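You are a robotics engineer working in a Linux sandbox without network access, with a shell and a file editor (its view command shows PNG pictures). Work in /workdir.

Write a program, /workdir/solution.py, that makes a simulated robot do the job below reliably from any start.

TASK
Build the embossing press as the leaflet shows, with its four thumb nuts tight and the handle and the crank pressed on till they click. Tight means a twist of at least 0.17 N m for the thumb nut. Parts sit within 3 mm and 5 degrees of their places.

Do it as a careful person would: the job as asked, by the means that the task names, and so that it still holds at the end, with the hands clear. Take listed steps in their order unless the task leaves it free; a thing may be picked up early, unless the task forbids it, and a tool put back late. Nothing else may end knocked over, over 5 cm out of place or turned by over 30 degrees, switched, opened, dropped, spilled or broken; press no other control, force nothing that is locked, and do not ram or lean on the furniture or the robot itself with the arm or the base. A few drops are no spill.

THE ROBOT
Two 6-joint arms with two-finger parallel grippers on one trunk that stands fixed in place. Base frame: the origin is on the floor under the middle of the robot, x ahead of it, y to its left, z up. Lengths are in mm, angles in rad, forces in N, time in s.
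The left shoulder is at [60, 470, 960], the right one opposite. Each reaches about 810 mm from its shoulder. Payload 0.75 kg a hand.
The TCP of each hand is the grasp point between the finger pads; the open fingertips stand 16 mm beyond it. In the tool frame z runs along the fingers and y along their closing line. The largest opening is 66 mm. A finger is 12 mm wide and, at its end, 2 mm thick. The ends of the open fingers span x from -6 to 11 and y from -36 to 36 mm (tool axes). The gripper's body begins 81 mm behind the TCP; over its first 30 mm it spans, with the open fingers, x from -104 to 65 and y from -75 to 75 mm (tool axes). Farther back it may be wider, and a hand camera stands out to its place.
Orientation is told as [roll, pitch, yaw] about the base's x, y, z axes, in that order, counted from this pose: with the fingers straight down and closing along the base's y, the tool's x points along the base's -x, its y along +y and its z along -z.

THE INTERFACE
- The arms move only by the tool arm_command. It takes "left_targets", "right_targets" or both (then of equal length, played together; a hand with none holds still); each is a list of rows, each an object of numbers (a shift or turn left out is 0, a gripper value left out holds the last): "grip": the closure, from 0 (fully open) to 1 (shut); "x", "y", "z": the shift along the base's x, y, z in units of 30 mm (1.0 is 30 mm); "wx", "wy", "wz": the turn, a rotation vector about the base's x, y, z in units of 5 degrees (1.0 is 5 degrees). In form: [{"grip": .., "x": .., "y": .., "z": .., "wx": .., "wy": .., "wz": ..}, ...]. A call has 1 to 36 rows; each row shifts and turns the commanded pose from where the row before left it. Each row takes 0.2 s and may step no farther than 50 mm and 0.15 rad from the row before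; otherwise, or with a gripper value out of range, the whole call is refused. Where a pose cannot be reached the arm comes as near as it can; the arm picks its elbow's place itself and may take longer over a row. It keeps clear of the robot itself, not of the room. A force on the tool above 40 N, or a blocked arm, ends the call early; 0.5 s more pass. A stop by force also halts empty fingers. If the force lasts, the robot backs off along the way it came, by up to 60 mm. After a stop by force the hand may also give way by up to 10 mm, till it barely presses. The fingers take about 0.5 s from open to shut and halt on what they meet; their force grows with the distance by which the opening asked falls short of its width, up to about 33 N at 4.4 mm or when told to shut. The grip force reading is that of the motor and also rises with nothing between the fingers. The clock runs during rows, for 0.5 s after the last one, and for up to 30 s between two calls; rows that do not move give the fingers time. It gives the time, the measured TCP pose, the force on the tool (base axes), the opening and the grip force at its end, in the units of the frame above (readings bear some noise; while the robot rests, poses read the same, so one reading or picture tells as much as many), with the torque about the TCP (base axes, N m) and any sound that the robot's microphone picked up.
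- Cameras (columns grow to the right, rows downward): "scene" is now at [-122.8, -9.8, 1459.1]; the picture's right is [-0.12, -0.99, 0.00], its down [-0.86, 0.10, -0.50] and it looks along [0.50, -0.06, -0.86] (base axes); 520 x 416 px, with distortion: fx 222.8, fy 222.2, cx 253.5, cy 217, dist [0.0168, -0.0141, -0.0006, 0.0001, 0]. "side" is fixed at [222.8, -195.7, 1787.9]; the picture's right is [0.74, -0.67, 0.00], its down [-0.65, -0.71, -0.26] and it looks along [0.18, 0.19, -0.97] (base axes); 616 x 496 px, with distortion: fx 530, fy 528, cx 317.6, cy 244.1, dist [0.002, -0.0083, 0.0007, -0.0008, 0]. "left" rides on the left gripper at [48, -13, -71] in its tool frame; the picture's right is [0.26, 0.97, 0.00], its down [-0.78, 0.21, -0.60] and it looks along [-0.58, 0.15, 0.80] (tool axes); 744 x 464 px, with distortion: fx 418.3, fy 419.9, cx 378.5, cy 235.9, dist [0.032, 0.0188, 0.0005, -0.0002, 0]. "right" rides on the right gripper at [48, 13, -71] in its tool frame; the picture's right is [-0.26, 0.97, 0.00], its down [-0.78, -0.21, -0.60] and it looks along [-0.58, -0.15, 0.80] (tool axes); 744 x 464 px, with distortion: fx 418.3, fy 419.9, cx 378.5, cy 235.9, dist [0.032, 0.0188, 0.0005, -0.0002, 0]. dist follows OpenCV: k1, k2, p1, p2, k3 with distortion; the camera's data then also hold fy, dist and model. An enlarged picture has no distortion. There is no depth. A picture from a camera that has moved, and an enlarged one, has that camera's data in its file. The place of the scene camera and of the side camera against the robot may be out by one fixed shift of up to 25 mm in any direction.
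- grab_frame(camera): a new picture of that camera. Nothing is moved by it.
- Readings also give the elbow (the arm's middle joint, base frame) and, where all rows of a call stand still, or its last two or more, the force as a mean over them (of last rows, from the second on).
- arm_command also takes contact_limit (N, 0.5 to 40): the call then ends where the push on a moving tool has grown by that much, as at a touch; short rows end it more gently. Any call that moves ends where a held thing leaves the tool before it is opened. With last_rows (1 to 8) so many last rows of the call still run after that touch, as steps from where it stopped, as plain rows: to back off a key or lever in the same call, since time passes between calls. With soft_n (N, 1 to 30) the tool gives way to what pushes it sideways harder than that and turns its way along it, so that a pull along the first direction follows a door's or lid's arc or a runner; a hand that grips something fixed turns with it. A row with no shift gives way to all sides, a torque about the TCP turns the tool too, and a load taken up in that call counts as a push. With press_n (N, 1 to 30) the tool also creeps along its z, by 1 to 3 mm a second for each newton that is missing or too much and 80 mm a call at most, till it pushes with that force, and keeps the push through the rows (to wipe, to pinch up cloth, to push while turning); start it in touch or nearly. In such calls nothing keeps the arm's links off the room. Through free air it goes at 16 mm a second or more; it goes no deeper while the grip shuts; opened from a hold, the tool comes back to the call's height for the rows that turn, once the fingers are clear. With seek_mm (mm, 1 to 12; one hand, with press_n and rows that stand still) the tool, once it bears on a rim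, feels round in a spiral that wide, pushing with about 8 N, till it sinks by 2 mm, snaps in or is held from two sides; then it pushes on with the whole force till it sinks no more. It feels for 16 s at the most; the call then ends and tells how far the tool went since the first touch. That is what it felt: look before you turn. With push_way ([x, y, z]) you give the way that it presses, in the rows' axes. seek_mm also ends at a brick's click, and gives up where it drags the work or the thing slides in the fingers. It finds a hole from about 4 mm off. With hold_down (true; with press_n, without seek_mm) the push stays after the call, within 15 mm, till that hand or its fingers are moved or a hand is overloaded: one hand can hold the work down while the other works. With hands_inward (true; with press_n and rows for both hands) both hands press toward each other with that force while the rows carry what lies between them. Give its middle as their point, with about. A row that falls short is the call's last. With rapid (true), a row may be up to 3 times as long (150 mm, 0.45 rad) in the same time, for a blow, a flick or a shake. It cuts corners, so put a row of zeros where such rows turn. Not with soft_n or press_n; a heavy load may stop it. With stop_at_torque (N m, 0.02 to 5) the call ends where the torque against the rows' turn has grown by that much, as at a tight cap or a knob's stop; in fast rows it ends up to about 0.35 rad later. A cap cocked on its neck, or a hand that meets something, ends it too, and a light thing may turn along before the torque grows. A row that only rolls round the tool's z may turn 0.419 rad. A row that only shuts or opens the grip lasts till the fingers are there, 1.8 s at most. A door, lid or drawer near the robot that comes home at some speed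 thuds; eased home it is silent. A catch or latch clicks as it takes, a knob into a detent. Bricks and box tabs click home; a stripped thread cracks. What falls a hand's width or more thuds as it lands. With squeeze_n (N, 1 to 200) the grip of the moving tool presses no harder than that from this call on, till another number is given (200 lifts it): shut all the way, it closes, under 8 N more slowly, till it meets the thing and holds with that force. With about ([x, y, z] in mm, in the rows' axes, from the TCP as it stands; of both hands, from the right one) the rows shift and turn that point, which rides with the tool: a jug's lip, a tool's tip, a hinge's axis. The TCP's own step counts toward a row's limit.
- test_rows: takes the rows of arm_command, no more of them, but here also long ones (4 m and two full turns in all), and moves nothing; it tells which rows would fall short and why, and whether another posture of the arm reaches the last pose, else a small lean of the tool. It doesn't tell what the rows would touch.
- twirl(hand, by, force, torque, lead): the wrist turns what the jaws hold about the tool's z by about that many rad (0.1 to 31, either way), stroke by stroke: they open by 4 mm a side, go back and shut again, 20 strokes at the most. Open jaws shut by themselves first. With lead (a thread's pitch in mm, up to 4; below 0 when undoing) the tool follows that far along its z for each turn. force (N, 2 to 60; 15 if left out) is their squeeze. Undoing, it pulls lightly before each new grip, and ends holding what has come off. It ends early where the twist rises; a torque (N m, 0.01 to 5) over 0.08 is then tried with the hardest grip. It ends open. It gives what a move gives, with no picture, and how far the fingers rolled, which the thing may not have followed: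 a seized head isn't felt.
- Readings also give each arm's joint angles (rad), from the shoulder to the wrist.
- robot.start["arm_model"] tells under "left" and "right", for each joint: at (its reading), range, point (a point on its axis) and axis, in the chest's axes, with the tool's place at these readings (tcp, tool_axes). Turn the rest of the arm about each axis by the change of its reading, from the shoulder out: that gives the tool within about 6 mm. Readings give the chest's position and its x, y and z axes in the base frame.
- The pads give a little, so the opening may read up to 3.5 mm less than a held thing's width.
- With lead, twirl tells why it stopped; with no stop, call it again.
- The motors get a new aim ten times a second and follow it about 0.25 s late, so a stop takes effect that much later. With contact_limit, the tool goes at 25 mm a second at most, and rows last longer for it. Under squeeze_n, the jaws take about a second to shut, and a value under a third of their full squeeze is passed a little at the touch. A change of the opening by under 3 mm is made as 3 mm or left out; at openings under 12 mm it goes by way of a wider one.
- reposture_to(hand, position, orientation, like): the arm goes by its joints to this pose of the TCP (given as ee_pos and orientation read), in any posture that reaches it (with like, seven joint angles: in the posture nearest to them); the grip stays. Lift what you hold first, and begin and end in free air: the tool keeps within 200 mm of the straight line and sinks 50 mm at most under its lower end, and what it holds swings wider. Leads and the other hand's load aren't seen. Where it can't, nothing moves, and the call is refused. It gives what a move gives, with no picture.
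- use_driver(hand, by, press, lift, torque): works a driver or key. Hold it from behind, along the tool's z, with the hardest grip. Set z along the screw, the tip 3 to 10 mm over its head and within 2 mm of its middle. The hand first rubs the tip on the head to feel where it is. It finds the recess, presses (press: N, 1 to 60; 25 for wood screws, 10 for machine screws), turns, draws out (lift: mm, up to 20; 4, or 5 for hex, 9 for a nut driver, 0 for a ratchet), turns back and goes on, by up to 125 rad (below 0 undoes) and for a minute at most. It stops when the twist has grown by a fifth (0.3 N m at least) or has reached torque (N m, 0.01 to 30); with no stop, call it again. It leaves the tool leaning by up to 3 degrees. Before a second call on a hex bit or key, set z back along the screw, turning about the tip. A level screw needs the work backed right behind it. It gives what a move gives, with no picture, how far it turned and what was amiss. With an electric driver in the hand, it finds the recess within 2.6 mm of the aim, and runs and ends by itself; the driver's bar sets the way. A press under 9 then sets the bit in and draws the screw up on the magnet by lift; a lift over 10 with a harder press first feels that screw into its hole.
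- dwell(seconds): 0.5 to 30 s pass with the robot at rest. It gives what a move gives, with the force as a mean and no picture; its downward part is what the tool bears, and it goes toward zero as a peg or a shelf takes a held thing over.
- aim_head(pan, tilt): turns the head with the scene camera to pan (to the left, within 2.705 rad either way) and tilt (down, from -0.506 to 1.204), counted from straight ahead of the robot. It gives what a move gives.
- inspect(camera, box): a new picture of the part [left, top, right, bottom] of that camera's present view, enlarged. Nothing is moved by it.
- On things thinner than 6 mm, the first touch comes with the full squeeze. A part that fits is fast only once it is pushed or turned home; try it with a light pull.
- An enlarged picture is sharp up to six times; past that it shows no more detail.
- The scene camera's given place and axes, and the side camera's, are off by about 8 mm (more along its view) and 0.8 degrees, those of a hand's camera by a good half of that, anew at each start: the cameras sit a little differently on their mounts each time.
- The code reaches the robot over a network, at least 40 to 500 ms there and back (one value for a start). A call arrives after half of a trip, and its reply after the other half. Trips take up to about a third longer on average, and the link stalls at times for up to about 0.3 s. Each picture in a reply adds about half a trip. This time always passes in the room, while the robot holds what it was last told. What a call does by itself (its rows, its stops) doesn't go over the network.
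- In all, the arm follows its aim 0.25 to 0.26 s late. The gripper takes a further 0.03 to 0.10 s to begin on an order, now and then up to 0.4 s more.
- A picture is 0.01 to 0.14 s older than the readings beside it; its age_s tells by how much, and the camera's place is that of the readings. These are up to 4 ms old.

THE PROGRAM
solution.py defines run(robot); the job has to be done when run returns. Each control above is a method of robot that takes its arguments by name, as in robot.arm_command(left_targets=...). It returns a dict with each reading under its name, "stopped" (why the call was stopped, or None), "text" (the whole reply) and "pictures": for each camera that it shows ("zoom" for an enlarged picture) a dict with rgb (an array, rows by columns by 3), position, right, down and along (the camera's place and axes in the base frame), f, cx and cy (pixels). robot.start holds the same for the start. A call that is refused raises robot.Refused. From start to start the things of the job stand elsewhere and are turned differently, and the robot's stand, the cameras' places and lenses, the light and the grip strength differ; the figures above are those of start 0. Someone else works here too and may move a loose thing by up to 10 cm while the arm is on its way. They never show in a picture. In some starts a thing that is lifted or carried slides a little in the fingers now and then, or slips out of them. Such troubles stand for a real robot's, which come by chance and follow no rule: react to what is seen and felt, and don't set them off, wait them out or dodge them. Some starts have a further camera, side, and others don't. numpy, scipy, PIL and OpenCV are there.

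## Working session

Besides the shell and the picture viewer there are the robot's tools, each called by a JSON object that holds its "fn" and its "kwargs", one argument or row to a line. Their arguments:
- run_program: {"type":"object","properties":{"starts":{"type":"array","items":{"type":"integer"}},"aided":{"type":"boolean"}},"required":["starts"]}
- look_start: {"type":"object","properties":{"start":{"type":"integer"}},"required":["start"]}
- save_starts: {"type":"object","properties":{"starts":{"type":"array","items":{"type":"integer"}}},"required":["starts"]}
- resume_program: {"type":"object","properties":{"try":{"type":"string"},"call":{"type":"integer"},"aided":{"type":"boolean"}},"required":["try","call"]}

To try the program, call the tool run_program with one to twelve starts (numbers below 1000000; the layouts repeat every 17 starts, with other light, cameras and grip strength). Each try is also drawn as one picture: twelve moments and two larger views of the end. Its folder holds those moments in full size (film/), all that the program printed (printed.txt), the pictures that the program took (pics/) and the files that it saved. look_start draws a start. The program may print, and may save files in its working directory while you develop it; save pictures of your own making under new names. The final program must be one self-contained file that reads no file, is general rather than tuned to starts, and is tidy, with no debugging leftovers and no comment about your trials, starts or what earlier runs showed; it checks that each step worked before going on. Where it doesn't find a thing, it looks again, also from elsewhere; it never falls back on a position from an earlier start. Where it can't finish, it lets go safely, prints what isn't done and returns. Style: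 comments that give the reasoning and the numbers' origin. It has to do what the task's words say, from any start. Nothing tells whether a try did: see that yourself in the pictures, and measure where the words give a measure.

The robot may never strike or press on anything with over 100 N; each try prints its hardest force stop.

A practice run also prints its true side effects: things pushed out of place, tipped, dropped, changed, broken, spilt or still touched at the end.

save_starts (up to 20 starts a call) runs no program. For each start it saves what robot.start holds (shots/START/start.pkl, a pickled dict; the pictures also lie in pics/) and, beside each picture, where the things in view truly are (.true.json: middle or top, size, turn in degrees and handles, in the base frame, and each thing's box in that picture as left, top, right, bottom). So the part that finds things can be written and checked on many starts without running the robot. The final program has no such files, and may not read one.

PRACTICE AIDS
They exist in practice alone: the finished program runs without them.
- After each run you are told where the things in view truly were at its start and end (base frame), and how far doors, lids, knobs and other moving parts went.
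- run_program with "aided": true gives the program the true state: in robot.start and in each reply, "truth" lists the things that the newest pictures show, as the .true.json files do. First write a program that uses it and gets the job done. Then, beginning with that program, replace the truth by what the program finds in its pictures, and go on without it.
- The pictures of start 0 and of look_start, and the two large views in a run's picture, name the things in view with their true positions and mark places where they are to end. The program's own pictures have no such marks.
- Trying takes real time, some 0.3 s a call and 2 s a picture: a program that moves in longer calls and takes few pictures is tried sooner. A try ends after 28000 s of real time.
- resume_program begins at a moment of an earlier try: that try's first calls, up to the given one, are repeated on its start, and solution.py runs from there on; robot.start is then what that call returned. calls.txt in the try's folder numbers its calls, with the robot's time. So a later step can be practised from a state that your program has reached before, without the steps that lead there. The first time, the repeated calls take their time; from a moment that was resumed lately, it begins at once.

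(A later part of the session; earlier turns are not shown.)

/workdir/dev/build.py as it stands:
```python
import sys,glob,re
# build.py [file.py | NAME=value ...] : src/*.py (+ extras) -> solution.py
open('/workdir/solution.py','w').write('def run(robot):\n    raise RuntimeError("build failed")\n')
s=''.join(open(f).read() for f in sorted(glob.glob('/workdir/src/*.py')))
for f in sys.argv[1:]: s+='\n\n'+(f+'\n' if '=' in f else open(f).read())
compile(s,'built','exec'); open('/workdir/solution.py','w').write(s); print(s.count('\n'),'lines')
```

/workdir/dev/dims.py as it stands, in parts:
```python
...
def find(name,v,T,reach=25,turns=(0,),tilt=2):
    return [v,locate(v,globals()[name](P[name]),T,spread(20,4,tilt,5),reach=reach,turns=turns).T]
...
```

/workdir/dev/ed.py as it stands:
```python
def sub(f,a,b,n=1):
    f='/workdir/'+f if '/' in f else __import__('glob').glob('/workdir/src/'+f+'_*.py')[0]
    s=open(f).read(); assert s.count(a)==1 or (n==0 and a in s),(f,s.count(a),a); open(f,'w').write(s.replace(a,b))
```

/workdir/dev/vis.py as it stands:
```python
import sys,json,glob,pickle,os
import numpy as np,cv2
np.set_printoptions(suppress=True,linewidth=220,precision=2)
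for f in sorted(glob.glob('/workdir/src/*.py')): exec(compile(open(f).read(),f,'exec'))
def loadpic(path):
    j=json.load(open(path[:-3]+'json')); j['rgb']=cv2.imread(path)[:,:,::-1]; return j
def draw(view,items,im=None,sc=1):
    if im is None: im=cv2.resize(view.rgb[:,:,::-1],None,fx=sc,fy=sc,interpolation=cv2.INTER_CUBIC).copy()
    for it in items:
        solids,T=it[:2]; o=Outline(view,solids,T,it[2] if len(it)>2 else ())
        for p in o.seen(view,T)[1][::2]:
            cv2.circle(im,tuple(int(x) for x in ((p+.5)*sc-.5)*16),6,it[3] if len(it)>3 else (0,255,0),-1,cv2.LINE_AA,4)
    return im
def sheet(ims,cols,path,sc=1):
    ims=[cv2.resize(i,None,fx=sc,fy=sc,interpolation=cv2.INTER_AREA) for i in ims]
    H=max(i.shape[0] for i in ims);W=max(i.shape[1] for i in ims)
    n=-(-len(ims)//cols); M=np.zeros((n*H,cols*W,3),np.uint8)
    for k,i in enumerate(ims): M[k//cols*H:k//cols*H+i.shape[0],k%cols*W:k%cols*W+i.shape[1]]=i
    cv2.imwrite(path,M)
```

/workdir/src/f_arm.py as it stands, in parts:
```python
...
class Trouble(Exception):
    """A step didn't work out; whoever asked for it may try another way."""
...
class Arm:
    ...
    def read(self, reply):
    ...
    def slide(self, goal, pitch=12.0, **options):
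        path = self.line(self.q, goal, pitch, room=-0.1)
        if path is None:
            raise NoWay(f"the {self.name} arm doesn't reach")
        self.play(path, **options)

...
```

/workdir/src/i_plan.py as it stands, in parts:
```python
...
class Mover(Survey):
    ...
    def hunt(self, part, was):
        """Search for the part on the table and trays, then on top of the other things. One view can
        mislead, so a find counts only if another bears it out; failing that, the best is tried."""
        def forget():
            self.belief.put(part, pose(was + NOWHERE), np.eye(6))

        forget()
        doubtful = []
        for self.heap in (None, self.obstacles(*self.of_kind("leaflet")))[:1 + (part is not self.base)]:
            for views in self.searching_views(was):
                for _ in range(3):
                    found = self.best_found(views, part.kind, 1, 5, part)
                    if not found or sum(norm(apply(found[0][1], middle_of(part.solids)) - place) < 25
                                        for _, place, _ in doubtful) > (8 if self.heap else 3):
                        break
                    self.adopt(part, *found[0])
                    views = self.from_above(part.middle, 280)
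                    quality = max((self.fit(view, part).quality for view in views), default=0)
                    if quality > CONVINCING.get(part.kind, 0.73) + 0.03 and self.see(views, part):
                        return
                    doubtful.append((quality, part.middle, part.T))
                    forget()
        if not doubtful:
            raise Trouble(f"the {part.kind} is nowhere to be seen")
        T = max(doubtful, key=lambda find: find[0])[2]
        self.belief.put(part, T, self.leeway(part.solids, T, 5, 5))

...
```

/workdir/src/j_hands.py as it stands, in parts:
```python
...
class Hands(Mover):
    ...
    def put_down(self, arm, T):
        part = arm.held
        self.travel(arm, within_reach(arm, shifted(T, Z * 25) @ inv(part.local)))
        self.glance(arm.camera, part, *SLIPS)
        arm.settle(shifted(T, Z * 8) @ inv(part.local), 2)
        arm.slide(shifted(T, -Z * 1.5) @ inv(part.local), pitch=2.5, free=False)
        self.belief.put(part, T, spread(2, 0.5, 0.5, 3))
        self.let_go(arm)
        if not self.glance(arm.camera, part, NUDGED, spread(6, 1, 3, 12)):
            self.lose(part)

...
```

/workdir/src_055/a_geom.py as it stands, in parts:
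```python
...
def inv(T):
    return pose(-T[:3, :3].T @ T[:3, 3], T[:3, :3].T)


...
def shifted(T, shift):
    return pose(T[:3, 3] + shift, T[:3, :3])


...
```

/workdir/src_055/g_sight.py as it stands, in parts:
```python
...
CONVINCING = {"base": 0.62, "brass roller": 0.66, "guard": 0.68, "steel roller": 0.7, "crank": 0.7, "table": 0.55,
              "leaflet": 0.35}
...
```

```bash
cd /workdir && cat src/f_arm.py
```

```text
# ----------------------------------------------------------------------------------------------
# The arms.
# ----------------------------------------------------------------------------------------------

# A joint stops this far (rad) short of its aim, and sags by this much for each mm that its load
# stands out. Both come from comparing aims with readings; the rest is learnt move by move.
FRICTION = np.array([2.7, 13.2, 7.6, 3.0, 3.8, 2.5]) / 1e3
SAG = np.array([0, 4.3, 2.8, 3.0, 1.0, 0]) / 1e5
SCATTER = np.array([1.3, 3.0, 4.5, 2.0, 3.5, 2.5]) / 1e3
STIFFNESS = np.array([50, 265, 190, 55, 37, 9.5]) * 1e3      # N mm a rad, from the joints' lag under load
ROW_UNITS = np.array([30, 30, 30, 5 * DEG, 5 * DEG, 5 * DEG])
WIDEST, FULL_SQUEEZE = 66.0, 200


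class Trouble(Exception):
    """A step didn't work out; whoever asked for it may try another way."""


class NoWay(Trouble):
    """A move wasn't begun, for lack of reach or room."""


class Refused(Trouble):
    """The robot didn't take a call."""


class Arm:
    """One arm. Postures q are in the terms of the readings; poses T are true ones.

    The filter's unknowns are the joints' zero errors, the error of the arm's stand, and the
    rounding of the present readings.
    """

    holder = None

    def __init__(self, robot, name, belief):
        self.robot, self.name, self.belief, self.other = robot, name, belief, None
        self.side = 1 if name == "left" else -1
        self.chain = Chain(robot.start["arm_model"][name], robot.start["chest position"])
        self.zeros, self.rounding, self.stand = np.zeros(6), np.zeros(6), np.eye(4)
        # The task gives 2 to 6 degrees at the tool; pictures show that most of it is in the wrist.
        belief.add(self, np.diag(np.r_[[0.012] * 3, [0.04] * 3, [5] * 3, [0.008] * 3, [0] * 6] ** 2))
        self.q, self.squeeze, self.busy, self.clicks = self.chain.at, None, False, 0
        self.held, self.grasp, self.width = None, None, 0.0     # the part in the fingers, how it was taken, their opening
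        self.read(robot.start)
        self.lose_aim()

    def pose_at(self, q):
        return self.stand @ self.chain.pose(q + self.zeros + self.rounding)

    def postures(self, T, like=None):
        """The postures that put the tool at these poses, and the room that each has."""
        return self.chain.solve(inv(self.stand) @ T, self.zeros + self.rounding, like)

    def reaches(self, T, room=0.03):
        return self.postures(T)[1].min() > room

    def motion(self, point):
        joints = np.kron(np.eye(2), self.stand[:3, :3]) @ self.chain.jacobian(self.q + self.zeros)
        joints = lever(point - self.T[:3, 3]) @ joints
        return np.c_[joints, lever(point - self.chain.shoulder), joints]

    def correct(self, change):
        self.zeros, self.rounding = self.zeros + change[:6], self.rounding + change[12:]
        shoulder = pose(self.chain.shoulder)
        self.stand = stepped(shoulder, change[6:12]) @ inv(shoulder) @ self.stand
        self.T = self.pose_at(self.q)

    def read(self, reply):
        axes = Rotation.from_euler("xyz", reply[self.name + "_orientation"]).as_matrix() @ DOWN
        q = np.array(reply[self.name + "_joint angles"])[MOVING]
        # The pose is given more finely than the angles, so they are trimmed to it.
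        miss = step_between(self.chain.pose(q), pose(reply[self.name + "_ee_pos"], axes))
        q = q + np.clip(np.linalg.lstsq(self.chain.jacobian(q), miss, rcond=None)[0], -0.01, 0.01)
        moved = np.abs(q - self.q)
        if moved.max() > 3e-4:
            # Encoder steps are 1.5 mrad; what the links flex by changes slowly with the posture.
            self.rounding = np.zeros(6)
            self.belief.forget(self.slot[12:], np.eye(6) * 0.0007 ** 2)
            self.belief.loosen(self.slot[:6], np.eye(6) * 0.0012 ** 2 * min(norm(moved), 1))
        self.q, self.T = q, self.pose_at(q)
        self.opening = reply[self.name + "_gripper_width"]
        self.force = np.array(reply[self.name + "_ft_force"])
        self.twist = np.array(reply[self.name + "_wrist_torque"]) @ -axes[:, 2]
        self.reply = reply

    def sag(self, q):
        T, points, axes = self.chain.links(q)
        loads = np.array([points[4]] * 3 + [T[:3, 3]] * 3)
        return SAG * np.cross(axes, loads - points)[:, 2]

    def lose_aim(self):
        self.aim, self.aligned = self.chain.pose(self.q), False
        self.bias, self.bias_doubt = np.zeros(6), 9 * SCATTER ** 2

    def reposture(self, q):
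        aim = self.chain.pose(q + self.sag(q))
        position, angles = aim[:3, 3].round(1), Rotation.from_matrix(aim[:3, :3] @ DOWN).as_euler("xyz").round(3)
        self.call("reposture_to", pose(position, Rotation.from_euler("xyz", angles).as_matrix() @ DOWN),
                  hand=self.name, position=position.tolist(), orientation=angles.tolist(), like=np.insert(q, 2, 0).tolist())
        self.bias, self.bias_doubt, self.aligned = np.zeros(6), 4 * SCATTER ** 2, True

    def align(self):
        """Rows count from the commanded pose, which no reading tells; a move by the joints sets it anew."""
        with suppress(Refused):     # too near to things; it then waits for another time
            self.reposture(self.q)

    def call(self, control, aim, **arguments):
        """Work one of the robot's controls, which leaves the commanded pose at the aim."""
        try:
            self.read(getattr(self.robot, control)(**arguments))
        except self.robot.Refused as refusal:
            raise Refused(f"the {self.name} arm refused: {refusal}") from None
        self.aim = aim
        self.other.read(self.reply)
        sounds = " ".join(line for line in self.reply["text"].splitlines() if line.startswith("heard"))
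        self.clicks += "click" in sounds or "snap" in sounds
        if self.reply["stopped"]:
            for arm in (self, self.other):      # a stop makes the measured poses the commanded ones
                arm.lose_aim()
            raise Trouble(self.reply["stopped"])
        if self.grip_changed:
            raise Trouble(f"the {self.held.kind} has turned in the fingers or left them")

    @property
    def grip_changed(self):
        return self.held is not None and abs(self.opening - self.width) > 2.5

    @property
    def slip(self):
        """How far the held part has moved in the fingers."""
        return self.miss(self.held.T @ self.grasp.T)

    @property
    def is_blocked(self):
        return norm(self.force) > 16        # the joints' friction alone shows as up to 15 N

    def send(self, aims, opening=None, **options):
        """Play rows that lead through these aims of the joints."""
        rows, reached, aim = [], [], self.aim
        for q in aims:
            whole = step_between(aim, self.chain.pose(q))
            count = int(max(norm(whole[:3]) / 48, norm(whole[3:]) / 0.145) / (3 if "rapid" in options else 1)) + 1
            step = np.r_[np.round(whole[:3] / count, 1), np.round(whole[3:] / count, 4)]    # as the robot rounds
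            for _ in range(count):
                aim = stepped(aim, step)
                reached.append(aim)
                rows.append(dict(zip(("x", "y", "z", "wx", "wy", "wz"), (step / ROW_UNITS).tolist())))
        if opening is not None:
            rows[0]["grip"] = float(np.clip(1 - opening / WIDEST, 0, 1))
        for first in range(0, len(rows), 36):
            piece = slice(first, first + 36)
            self.call("arm_command", reached[piece][-1], **{self.name + "_targets": rows[piece]}, **options)

    def play(self, path, free=True, push=ORIGIN, **options):
        """Follow postures, aiming ahead by each joint's friction and by its lag under the push (N).
        A joint that isn't to move is aimed at the middle of its dead band, where friction holds it."""
        path = np.array([self.q] * 3 + list(path))
        ways = np.clip((path[3:] - path[:-3]) / 0.002, -1, 1)
        ways = np.where(np.abs(path[3:] - path[2:-1]) > 0.002, np.sign(path[3:] - path[2:-1]), ways)
        self.send([q + self.sag(q) + self.bias + way * FRICTION + force @ self.chain.jacobian(q)[:3] / STIFFNESS
                   for q, way, force in zip(path[3:], ways, np.broadcast_to(push, (len(ways), 3)))], **options)
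        if free and not self.is_blocked:        # what is left over in free air is the arm's own error
            self.bias_doubt += SCATTER ** 2 * (0.1 + 3 * min(norm(path[-1] - path[0]), 1))
            gain = np.abs(ways[-1]) * self.bias_doubt / (self.bias_doubt + SCATTER ** 2)
            self.bias = np.clip(self.bias + gain * (path[-1] - self.q), -0.03, 0.03)
            self.bias_doubt *= 1 - gain
            self.aligned &= np.abs(self.bias).max() < 0.02      # more than friction explains

    def follow(self, path, opening):
        """Play a long way. Rows don't tell how the forearm is to roll where the wrist passes through
        straight, so that stretch is gone by the joints."""
        wrist = np.array([self.q, *path])[:, 4]
        bent = np.r_[0, np.flatnonzero(np.abs(wrist) > 0.2), len(path)]
        done = 0
        for before, after in zip(bent, bent[1:]):
            if wrist[before] * wrist[after] < 0:
                self.keep_to(path[done:before] or [self.q], opening)
                done = after - 1
                try:
                    self.reposture(path[done])
                except Refused:
                    self.keep_to(path[before:after], opening)
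        self.keep_to(path[done:], opening)

    def keep_to(self, path, opening):
        self.play(path, opening=opening)
        if np.abs(self.q - path[-1]).max() > 0.7:
            self.lose_aim()
            self.align()
            raise Trouble(f"the {self.name} arm has left its way")

    def relax(self):
        self.play([self.q], free=False)

    def line(self, start, goal, pitch=12.0, room=0.0):
        """Postures along the straight way from a posture to a pose, about pitch mm apart; None if out of reach."""
        T = self.pose_at(start)
        whole = step_between(T, goal)
        count = int(max(norm(whole[:3]), 200 * norm(whole[3:])) / pitch) + 1
        path, rooms = self.postures(np.array([stepped(T, whole * i / count) for i in range(count + 1)]), start)
        return list(path[1:]) if rooms[1:].min() > room and np.abs(np.diff(path, axis=0)).max() < 1 else None

    def slide(self, goal, pitch=12.0, **options):
        path = self.line(self.q, goal, pitch, room=-0.1)
        if path is None:
            raise NoWay(f"the {self.name} arm doesn't reach")
        self.play(path, **options)

    def miss(self, goal):
        """How far off the tool is, in mm; a turn counts as it shows 40 mm from the TCP."""
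        step = step_between(self.T, goal)
        return max(norm(step[:3] * (1, 1, 0.7)), 40 * norm(step[3:]))

    def settle(self, goal, within):
        """A stretched arm scatters more, so after three tries ever less is asked."""
        for attempt in range(10):
            if self.miss(goal) < within * max(attempt / 2.5, 1):
                break
            if self.is_blocked:
                return self.relax()
            self.slide(goal)

    def grip(self, opening, squeeze=None):
        options = {} if squeeze in (None, self.squeeze) else {"squeeze_n": squeeze}
        self.squeeze = squeeze or self.squeeze
        row = {"grip": float(np.clip(1 - opening / WIDEST, 0, 1))}
        self.call("arm_command", self.aim, **{self.name + "_targets": [row, row]}, **options)
```

```bash
cd /workdir && cat src/l_fit.py src/m_job.py
```

```text
# ----------------------------------------------------------------------------------------------
# Fitting a part. The fits have about 0.7 mm of play, so both hands' cameras watch: the holding
# hand's from behind the part, the other's from the side.
# ----------------------------------------------------------------------------------------------

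OVERTRAVEL = 3.0        # the arm gives about 1 mm a newton, so this is a light push
# Turns in which a part may also go in: a roller in any, and a feed plate as far as its pins' play allows.
ROLLS = [turn(X * angle * DEG) for angle in (0, -20, 20, -40, 40, -60, 60)]
ENTRIES = {"steel roller": ROLLS, "brass roller": ROLLS,
           "feed plate": [half @ turn(X * angle * DEG) for half in HALF_TURNS for angle in (0, -4, 4)]}

# Long parts rock in the fingers when one end snags, this far from their middle, so the arm doesn't feel it.
ROCKING = {"steel roller": 54, "brass roller": 54, "bridge": STUD_X}


class Seat:
    """Where a part belongs: at an offset from one guide, or midway between two. It comes in against
    the way, meets the guides at the entry height, hugs one side of them if told to, and is let go
    short of home, by up to the slack more."""

    def __init__(self, kind, guides, offset, entry, short=0.0, slack=2.8, way=Z, facing=ORIGIN, hug=ORIGIN):
        self.kind, self.guides, self.offset, self.entry = kind, guides, np.array(offset, float), entry
        self.short, self.slack, self.way, self.facing, self.hug = short, slack, way, facing, hug
        self.part, self.snaps = None, kind in ("handle", "crank")

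    def at(self, height):
        mouths = np.array([apply(guide.T, self.offset + self.way * self.entry) for guide in self.guides])
        along = mouths[-1] - mouths[0] + 1e-3 * self.guides[0].T[:3, 0]
        return flat_pose(*mouths.mean(0), np.arctan2(along[1], along[0])) @ pose(self.way * (height - self.entry))

    @property
    def outward(self):
        return self.at(0)[:3, :3] @ self.way

    @property
    def hover(self):
        """A height at which the part is clear of the whole press."""
        bottom = apply(self.at(0), corners_of(SHAPES[self.kind]))[:, 2].min()
        return 14 + (TABLE + STUD_TOP - bottom if self.way is Z else self.entry + 6)

    @property
    def height(self):
        return (self.part.T - self.at(0))[:3, 3] @ self.outward

    @property
    def aside(self):
        return norm(np.cross((self.part.T - self.at(0))[:3, 3], self.outward))

    @property
    def tilt(self):
        if "roller" in self.kind:
            return abs(self.part.T[2, 0])
        return np.arccos(min(self.part.T[:3, :3] @ self.way @ self.outward, 1))

    @property
    def lagging_end(self):
        """The height of the part's higher end."""
        return self.height + ROCKING.get(self.kind, 0) * self.tilt

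    @property
    def is_guided(self):
        return self.height < self.entry - (6 if self.kind in ROCKING or self.snaps else 3.5) and not self.is_beside

    @property
    def is_beside(self):
        return self.aside > 5

    def astray(self, T):
        """How far the part's holes and guiding edges, some way out from its middle, are beside those of pose T."""
        keys = 0.7 * corners_of(self.part.solids) * (1 - self.way) * (self.way is Z)
        return norm(np.cross(apply(T, keys) - apply(self.part.T, keys), self.outward)).max()


class Fitter(Bench):
    def study(self, arm, seat, *moves):
        """Look at the seat and its part with both hands' cameras. Tells whether the part was seen."""
        marks = [part for part in self.parts if part.holder is self.base and part is not seat.part
                 and (part.kind in ("frame", "guard", "bridge") or part in seat.guides)]
        for mark in (self.base, *marks):
            self.belief.unsettle(mark, NUDGED / (4 if mark in (self.base, *seat.guides) else 16))
        self.belief.unsettle(seat.part, moves[0])
        region = np.r_[seat.part.corners, apply(seat.at(seat.entry / 2), corners_of(seat.part.solids))]
        views = [arm.other.camera.look(region, 25), arm.camera.look(region, 35)]
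        if not self.see(views, self.base, STILL, SHOVED, riders=sorted(marks, key=lambda mark: mark in seat.guides)):
            self.check_base(arm.other, STILL, SHOVED)
        return self.see(views, seat.part, STILL, *moves[1:])

    def stand_by(self, arm, seat, tools, anew=False):
        """Bring the other hand's camera to bear on the seat, clear of the poses that this arm will take."""
        arm.busy = True
        self.watch(arm.other, seat.at(seat.entry)[:3, 3], [seat.part, *seat.guides],
                   seat.at(0)[:3, :3] @ seat.facing, arm.postures(np.array(tools))[0], anew)
        arm.busy = False

    def insert(self, arm, seat, turned):
        part, beside = seat.part, ORIGIN
        axes, end = seat.at(0)[:3, :3], seat.short or -OVERTRAVEL
        # A push from below bends the arm away from its shoulder. That slides a part off the near rim
        # into its guides, but wedges it on their far side; so it is led along the near side.
        near = unit(apply(inv(seat.at(0)), arm.chain.shoulder) * (1, 1, 0)) * seat.way[2]

        def goal(height, sway=ORIGIN):
            lead = seat.hug + 1.2 * near * Y if height < seat.entry - 8 else 0.7 * near
            return seat.at(height) @ pose(beside + lead + sway) @ turned @ inv(part.local)

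        def wiggle(top, force):
            """Go down criss-cross through the middle, so that the part slips off an edge that it stands on."""
            ways = np.array([rot(seat.way * 2.7 * (row // 2)) @ Y for row in range(18)] + [ORIGIN])
            tools = [goal(height, 1.5 * way) for height, way in zip(np.linspace(top, max(top - 6, end), 19), ways)]
            arm.play(arm.postures(np.array(tools), arm.q)[0], free=False, push=force * ways @ axes.T)

        def astray(height):
            return seat.astray(goal(height) @ part.local)

        def look():
            if not self.study(arm, seat, *SLIPS):
                raise Trouble(f"the {part.kind} doesn't show in the fingers")

        def centre(height, within):
            """Each move ends about 0.6 mm off at random, so it is repeated till one ends well."""
            for _ in range(6 if height > seat.entry else 2):
                arm.slide(goal(height), pitch=5)
                if astray(height) < within and arm.miss(goal(height)) < 0.8 + within:
                    break

        def stand_by(anew):
            self.stand_by(arm, seat, [goal(seat.entry), goal(0), backed(goal(0), 60)], anew)
            look()

        self.travel(arm, shifted(goal(seat.hover), 12 * Z * (seat.way is X)))       # the crank hangs within 3 mm of the table
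        stand_by(anew=False)
        if hand_room(self.obstacles(part), goal(seat.short), arm.opening + 2) < -4:
            raise Trouble(f"the {part.kind} has slid in the fingers")
        if seat.hover >= seat.entry + 20:
            for height in np.linspace(seat.hover - 6, seat.entry + 8, 2 + int(seat.hover - seat.entry - 14) // 20):
                centre(height, 1.5)
                if seat.height > height + 7:
                    raise Trouble(f"the {part.kind} snags on its way down")
            look()
        height, riddles = seat.entry + 3.5, 0
        for attempt in range(12):
            if attempt % 2 and seat.is_guided:
                wiggle(seat.height, force=2.5)      # the arm is too soft sideways to overcome the friction otherwise
            else:
                if attempt:
                    arm.slide(shifted(arm.T, (height - seat.height) * seat.outward), pitch=2.5, free=False)
                if attempt in (4, 8):       # one camera judges poorly how far away things are
                    stand_by(anew=True)
                centre(height, 0.6)
                look()
                if astray(height) > 0.8 and height > seat.entry:
                    centre(height, 0.6)
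                if attempt % 2:
                    wiggle(height - 2, force=0)
            # A snag shows as a lag of the arm. Further in, rubbing adds to that, and a stretched arm lags by itself.
            for height in np.r_[np.arange(height - 9, end + 2, -12), end]:
                arm.slide(goal(height), pitch=2.5, free=False, push=axes @ seat.hug * (height == end and seat.is_guided))
                if part.kind in ROCKING and height > seat.entry - 10:
                    look()
                if seat.is_beside or seat.lagging_end > height + (6.5 if seat.is_guided else 3) + attempt / 3:
                    break
            look()
            drops_home = attempt > 1 and not seat.snaps and seat.is_guided and seat.lagging_end < 7.5
            if (seat.lagging_end < seat.short + seat.slack and not seat.is_beside) or drops_home:
                return
            if attempt > 3 and arm.slip > 7:
                raise Trouble(f"the {part.kind} has slid in the fingers")
            # If it snags although it looks centred, the pictures mislead: feel round in a widening spiral.
            riddles += astray(height) < 1.1
            beside = rot(seat.way * 2.4 * riddles) @ Y * 0.55 * np.sqrt(max(riddles - 1, 0))
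            height = max(seat.height, seat.entry * seat.is_beside) + 3.5
        raise Trouble(f"the {part.kind} doesn't go in")

    def sits(self, arm, seat, *moves):
        """Whether the part, which has been let go at its seat, is in it."""
        if not self.study(arm, seat, *moves):
            self.lose(seat.part)
        highest, steepest = (seat.entry - 1.5, 8 * DEG) if seat.snaps else (1.5, 4 * DEG)
        return -8 < seat.lagging_end < highest and seat.tilt < steepest and seat.aside < 2.5

    def mount(self, seat):
        """Bring a part into its seat, from wherever an earlier attempt has left it."""
        self.find_lost("base")
        if seat.part and seat.part.holder not in self.arms and seat.aside < 10:
            arm = min(self.arms, key=lambda a: norm(a.chain.shoulder - seat.at(0)[:3, 3]))
            if seat.part.holder is not self.base:       # it fell right over its seat
                self.belief.put(seat.part, seat.at(0), NUDGED, self.base)
            seat.part.lost = False
            self.look_down(arm, seat.part.middle, 220, self.chance.uniform(-1, 1))
            self.stand_by(arm, seat, [arm.T])
            with suppress(Trouble):
                if self.sits(arm, seat, SLIPS[0], spread(1, 4, 5, 3), spread(4, seat.entry / 2, 10, 8)):
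                    return
        self.find_lost(seat.kind)
        parts = [arm.held for arm in self.arms if arm.held] or [seat.part]
        if parts == [None]:
            parts = [part for part in self.of_kind(seat.kind) if part.holder is None]
        likes = ENTRIES.get(seat.kind) or LIKE.get(seat.kind, [np.eye(4)])
        goals = [Halt(seat.at(seat.short) @ like, seat.outward * (seat.hover - seat.short), spare=2) for like in likes]
        arm, halt = self.fetch(parts, goals)
        seat.part = arm.held
        self.insert(arm, seat, likes[goals.index(halt)])
        self.belief.put(seat.part, seat.at(seat.height * seat.snaps), spread(0.6, 0.2, 0.3, 0.8), self.base)
        self.let_go(arm)
        if not self.sits(arm, seat, SLIPS[0] * 9 * seat.snaps, spread(1, 4, 5, 3)):
            raise Trouble(f"the {seat.kind} doesn't sit")

    def recover(self):
        """After a setback: take the strain off, note a part that has fallen, and draw the hands clear."""
        for arm in self.arms:
            part, has_turned = arm.held, arm.grip_changed
            arm.busy, arm.width = False, arm.opening
            if part and arm.opening < 4:
                self.belief.put(part, part.T, SHOVED)
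                part.lost, arm.held = True, None
            with suppress(Trouble):
                arm.relax()
                if arm.held:
                    on_shaft = part.kind == "crank" and norm(apply(inv(self.base.T), part.T[:3, 3]) - (92, 0, 44)) < 12
                    self.lift(arm, self.base.T[:3, 0] if on_shaft else Z)
                    if has_turned or not self.glance(arm.camera, part, *SLIPS):
                        self.set_aside(arm)
                elif arm.opening < WIDEST - 5:
                    self.let_go(arm)
        if self.base and not any(arm.held for arm in self.arms):
            self.base.lost = True       # close views may have been matched to a press that has moved

    def persist(self, step, *arguments):
        for self.setbacks in range(11):
            with suppress(Trouble):
                return step(*arguments)
            self.recover()
        return step(*arguments)


# ----------------------------------------------------------------------------------------------
# The job.
# ----------------------------------------------------------------------------------------------

BRIDGE_TOP, THREAD_START, LEAD = 97.0, 102.7, 1.0      # a nut slides down to the thread, then takes 5.7 turns
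NUT_DOWN = BRIDGE_TOP - THREAD_START
TIGHT = 0.27            # N m over the twist of a running nut: the task's 0.17, and the reading's error twice
RUNNING_SQUEEZE = 15    # N; the fingers slip round a nut at about 0.2 N m with it
NUT_STEP = 7.5 * DEG
WRIST_ON_AXIS = -1.0    # degrees of lean that put the wrist over the pads, so that only the last joint turns


def pokes(opening, yaws):
    """Tool poses with the fingertips on a face whose normal is z; leaning, their lower corner is at its origin."""
    return [Grasp(ORIGIN, opening, yaw, lean, cost=abs(lean) / 4, pad=np.array([PAD[0] - np.clip(lean / 2, -5, 5), 0, TIP]))
            for yaw in yaws for lean in range(-50, 51, 5)]


class Job(Fitter):
    def stroke(self, seat):
        """The arm that can turn a nut furthest at one go, and its tool's poses for that in the seat's axes."""
        turns = np.array([turn(-Z * NUT_STEP * k) for k in range(96)])
        obstacles, strokes = self.obstacles(seat.part), []
        for arm, lean in itertools.product(self.arms, (WRIST_ON_AXIS, -8, 8, -16, 16, -24, 24, -32, 32, -40, 40)):
            tools = turns @ Grasp((0, 0, 8 + abs(lean) / 25), 0, 0, lean).T
            q, room = arm.postures(np.array([seat.at(-6), seat.at(30)])[:, None] @ tools)
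            good = (room.min(0) > 0.15) & (np.abs(np.diff(q[0], axis=0, prepend=q[0, :1])).max(1) < 0.5)
            for k in np.flatnonzero(good):
                good[k] = hand_room(obstacles, seat.at(-5) @ tools[k], 33) > 0.5
            for run in np.split(np.arange(96), np.flatnonzero(~good)):
                if len(run) > 8:
                    strokes.append((len(run) - abs(lean) / 2 + 4 * self.setbacks * self.chance.random(), arm, tools[run[1:]]))
        if not strokes:
            raise Trouble("no arm can turn the nut")
        return max(strokes, key=lambda stroke: stroke[0])[1:]

    def screw_down(self, seat):
        """Run the nut down with a light grip till it stops, then turn it on in small steps with the
        full grip till the wrist's torque shows that it is tight."""
        if self.setbacks:
            self.mount(seat)
        nut, (arm, tools) = seat.part, self.stroke(seat)
        self.travel(arm, within_reach(arm, self.standoff(arm, seat.at(seat.height) @ tools[0])), WIDEST)
        self.stand_by(arm, seat, seat.at(0) @ tools[::4])
        self.sits(arm, seat, SLIPS[0])
        running, snug = [0, 0], seat.height < NUT_DOWN + 0.5
        for _ in range(6 + int(400 / len(tools))):
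            start = seat.at(max(seat.height, NUT_DOWN))
            arm.slide(start @ tools[0], pitch=5, opening=35)
            arm.settle(start @ tools[0], 0.8)
            arm.grip(0, FULL_SQUEEZE if snug else RUNNING_SQUEEZE)
            if not 20 < arm.opening < 26:
                raise Trouble("the fingers missed the nut")
            angles = np.arange(1, 20) * 2 * DEG if snug else np.arange(2, len(tools), 2) * NUT_STEP
            stroke = start @ np.array([flat_pose(0, 0, -LEAD * a / (2 * np.pi), -a) for a in (0, *angles)]) @ tools[0]
            path = arm.postures(stroke[1:], arm.q)[0]
            width, proving, tight = arm.opening, snug, False
            is_near = seat.height - LEAD * angles[-1] / (2 * np.pi) < NUT_DOWN + 0.6
            for piece in np.array_split(np.arange(len(path)), len(path) if proving else is_near * len(path) // 3 + 1):
                arm.play(path[piece], free=False, rapid=True)
                running += [arm.twist][:len(running) < 10]
                twist = arm.twist - np.clip(np.median(running), -0.05, 0.1)
                tight, snug = proving and twist > TIGHT, twist > 0.1 or arm.opening > width + 0.6
                if tight or (snug and not proving) or arm.opening < 20:
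                    break
            arm.relax()
            arm.grip(35)
            height = max(seat.height - LEAD * angles[piece[-1]] / (2 * np.pi), NUT_DOWN)
            nut.local = shifted(nut.local, Z * (height - seat.height))
            snug |= height == NUT_DOWN and not proving
            if tight:
                self.let_go(arm)
                self.sits(arm, seat, SLIPS[0], spread(0.2, 3, 1, 1))
                if seat.height < NUT_DOWN + 1.5:
                    return
                raise Trouble("the nut binds before it is down")
            # The open fingers swing back above the nut, where they can catch neither on it nor on the bridge.
            back = pose(16 * Z) @ stroke[piece[-1] + 1::-1]
            arm.play(arm.postures(np.r_[back[:1], back[:1], back[:-1:1 + 5 * proving], back[-1:]], arm.q)[0], rapid=True)
            if not self.glance(arm.other.camera, self.base, NUDGED, SHOVED):
                self.lose(self.base)
        raise Trouble("the nut doesn't get tight")

    def poke_for(self, arms, face, grasps, shun=()):
        """The best arm and pose to press on a face with, clear of the given balls."""
        obstacles, off = self.obstacles(), face @ pose(4 * Z)
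        costs = self.holding_costs(np.array([face, face @ pose(25 * Z)]), np.array([g.T for g in grasps]), self.liking(grasps))
        for side, index in zip(*np.unravel_index(np.argsort(costs, axis=None), costs.shape)):
            arm, grasp = self.arms[side], grasps[index]
            if (arm in arms and costs[side, index] < np.inf and hand_room(obstacles, off @ grasp.T, grasp.width) > 2.5
                    and all(apart(balls(arm, arm.postures(face @ grasp.T)[0]), other) > 20 for other in shun)):
                return arm, grasp
        raise Trouble("no hand can press there")

    def press(self, arm, part, face, grasp, forces):
        """Set the fingertips on a face of the part, and press ever harder till it clicks."""
        self.travel(arm, self.standoff(arm, part.T @ face @ grasp.T), WIDEST)
        views = [arm.camera.look()]
        self.see(views, self.base, NUDGED, SHOVED)
        self.see(views, part, SLIPS[0])
        arm.grip(grasp.width, FULL_SQUEEZE)
        clicks, face = arm.clicks, part.T @ face
        arm.slide(face @ pose(12 * Z) @ grasp.T, pitch=6)
        arm.settle(face @ pose(5 * Z) @ grasp.T, 1)
        arm.slide(face @ pose(-Z) @ grasp.T, pitch=2, free=False)
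        q = arm.postures(face @ pose(-2 * Z) @ grasp.T, arm.q)[0]
        for force in forces:
            if arm.clicks == clicks and norm(arm.force) < 35:       # at 40 N the robot backs off
                arm.play([q], free=False, push=-force * face[:3, 2])

    def ease_off(self, arm):
        arm.relax()
        arm.slide(within_reach(arm, self.standoff(arm, arm.T)), pitch=6, free=False)
        arm.grip(WIDEST)

    def snap_on(self, seat, face, grasps, clicks, bridge):
        """Mount the handle or the crank and press it home. A level push would shift the press, so
        the other hand holds that down meanwhile."""
        def clicked():
            return sum(arm.clicks for arm in self.arms) > clicks

        self.mount(seat)
        if clicked():
            return
        arm, grasp = self.poke_for(self.arms, seat.part.T @ face, grasps)
        other = arm.other
        if seat.way is X:
            top, shun = pose((-15, 0, 8)), [balls(arm, arm.postures(seat.part.T @ face @ grasp.T)[0])]
            self.press(other, bridge, top, self.poke_for([other], bridge.T @ top, pokes(0, range(0, 360, 15)), shun)[1], (8, 15, 22))
            other.busy = True
        self.press(arm, seat.part, face, grasp, range(3, 37, 3))        # the task gives 5 to 25 N
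        self.ease_off(arm)
        if other.busy:
            other.busy = False
            self.ease_off(other)
        self.belief.unsettle(self.base, NUDGED)
        self.belief.unsettle(seat.part, SLIPS[1] / 4)
        if not clicked():
            raise Trouble(f"the {seat.kind} doesn't click")

    def steps(self):
        """The leaflet's steps in their order; each is named before it is done."""
        def mounted(*seats):
            for seat in seats:
                self.persist(self.mount, seat)
            return [seat.part for seat in seats]

        def in_frames(kind, z, short):
            """They hug the outer side, since a roller doesn't fit between two that stand inward.
            Over a roller they are let go short, where the inner finger would meet it."""
            return mounted(*[Seat(kind, [frame], Z * z, FRAME_HEIGHT - z, short, hug=1.8 * side * X)
                             for side, frame in zip(SIDES, frames)])

        def on_base(kind, places, z, top, **options):
            return [Seat(kind, [self.base], (x, y, z), top - z, **options) for x, y in places]

        yield "the base"
        self.survey()
        for step in (self.calibrate, self.clear_bench, self.set_base):
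            self.persist(step)
        yield "the side frames"
        frames = mounted(*on_base("frame", [(a * STUD_X, 0) for a in SIDES], PLATE_TOP, STUD_TOP))
        for roller_, z, short in (("steel roller", SILL, 0), ("brass roller", SILL + BLOCK_HEIGHT, 2.5)):
            yield f"the {roller_} with its blocks"
            mounted(Seat(roller_, in_frames("block", z, short), (-0.5, 0, AXLE), 19, facing=Y))  # its body comes first
        yield "the pads"
        in_frames("pad", SILL + 2 * BLOCK_HEIGHT, short=4)
        yield "the guard and the feed plates"
        mounted(*on_base("guard", [(GUARD_X + 0.5, 0)], PLATE_TOP, PIN_TOP))
        mounted(*on_base("feed plate", [(0, b * FEED_Y) for b in SIDES], PLATE_TOP, PIN_TOP, short=2))
        yield "the bridge"
        # Within its play it can come down on the guard, which is 3 mm taller than the frames; so it is kept away from that.
        bridge, = mounted(*on_base("bridge", [(0, 0)], PLATE_TOP + FRAME_HEIGHT, STUD_TOP, slack=1.7, hug=1.8 * X))
        yield "the thumb nuts"
        for seat in on_base("nut", [(a * STUD_X, a * b * STUD_Y) for b, a in PAIRS], THREAD_START, STUD_TOP):    # crosswise
            mounted(seat)
            self.persist(self.screw_down, seat)
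        yield "the crank"
        self.persist(self.snap_on, Seat("crank", self.of_kind("steel roller"), X * 85, 14, slack=7, way=X, facing=Z),
                     pose(X * 20.2, rot(Y * np.pi / 2)), pokes(0, range(0, 360, 15)), sum(a.clicks for a in self.arms), bridge)
        yield "the handle"
        self.persist(self.snap_on, Seat("handle", [bridge], Z * 8, 6.5, slack=4),
                     pose(Z * 31), pokes(36, (90, 270)), sum(a.clicks for a in self.arms), bridge)

    def finish(self):
        """Set down what a hand still holds, and take both hands away."""
        self.recover()
        for arm in self.arms:
            with suppress(Trouble):
                if arm.held:
                    obstacles, grip = self.obstacles(arm.held), inv(arm.held.local)
                    spots = self.spots(arm.held) + self.homes[arm.held]
                    self.put_down(arm, max(spots, key=lambda s: arm.reaches(s.poses @ grip) * 50
                                           + hand_room(obstacles, s.T @ grip, arm.opening + 8)).T)
            with suppress(Trouble):
                self.park(arm)


def run(robot):
    job, doing = Job(robot), None
    try:
        for doing in job.steps():
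            print("next:", doing)
        print("The press is built.")
    except Trouble as trouble:
        print(f"Not done: {doing} and all that follows in the leaflet, because {trouble}.")
    finally:
        job.finish()
```

```bash
cd /workdir && cat > /tmp/e1.py <<'EOF'
exec(open('dev/ed.py').read())
sub('i', '''        if not doubtful:
            raise Trouble(f"the {part.kind} is nowhere to be seen")
        T = max(doubtful, key=lambda find: find[0])[2]
''', '''        quality, _, T = max(doubtful, key=lambda find: find[0], default=(0, None, None))
        if quality < CONVINCING.get(part.kind, 0.73) - 0.11:
            raise Trouble(f"the {part.kind} is nowhere to be seen")
''')
sub('i', '''mislead, so a find counts only if another bears it out; failing that, the best is tried."""''', '''mislead, so a find counts only if another bears it out; failing that, a near miss is tried."""''')
sub('j', '''        arm.slide(shifted(T, -Z * 1.5) @ inv(part.local), pitch=2.5, free=False)
''', '''        end = max(-1.5, (part.T - T)[2, 3] - 12)        # no harder than about 12 N, if it already bears on something
        arm.slide(shifted(T, Z * end) @ inv(part.local), pitch=2.5, free=False)
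''')
EOF
python /tmp/e1.py && grep -n "CONVINCING" src/*.py | head; python dev/build.py dev/hooks.py MAXSET=6 && (OMP_NUM_THREADS=1 timeout 300 python dev/mock.py 3 2>&1 | tail -3) && rm -rf src_058 && cp -r src src_058; grep -n "CAP" dev/hooks.py | head
```

```text
src/g_sight.py:12:CONVINCING = {"base": 0.62, "brass roller": 0.66, "guard": 0.68, "steel roller": 0.7, "crank": 0.7, "table": 0.55,
src/g_sight.py:111:                expected, convincing = mark.corners, CONVINCING.get(mark.kind, 0.73)
src/i_plan.py:308:                    if quality > CONVINCING.get(part.kind, 0.73) + 0.03 and self.see(views, part):
src/i_plan.py:313:        if quality < CONVINCING.get(part.kind, 0.73) - 0.11:
2871 lines
## 3 42s cpu 1593s sim blo:L8>[490. 150.] bas:R15 bas:R0 AT [386. -16.] -123 fra:L0>0 fra:L7>7 blo:L15>15 blo:L15>15 ste:R0>0 blo:L0>0 blo:L15>15 bra:R0>0 pad:L0>0(-0.2) pad:L16>16 gua:L0>0 fee:R13>17(0.3) fee:R14>17(0.3) bri:R0>0 nut:L7>8 turn:L1/338 nut:L7>8 turn:R1/338 nut:L0>0 turn:L1/330 nut:L15>15 turn:R1/330 cra:L52>[301. 105.] cra:R22>46 REPOSTURE press:L0 press:R61 han:L30>[415. 168.] han:L23>68 REPOSTURE REPOSTURE press:R0
5:_REP = open('replies.pkl', 'wb'); CAP = 2700
15:            if s.n > CAP: log('== FAILED call cap'); print('CAP'); raise Stop()
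```

```bash
cd /workdir && sed -i 's/CAP = 2700/CAP = 3200/' dev/hooks.py && python dev/build.py dev/hooks.py MAXSET=8
```

```text
2871 lines
```

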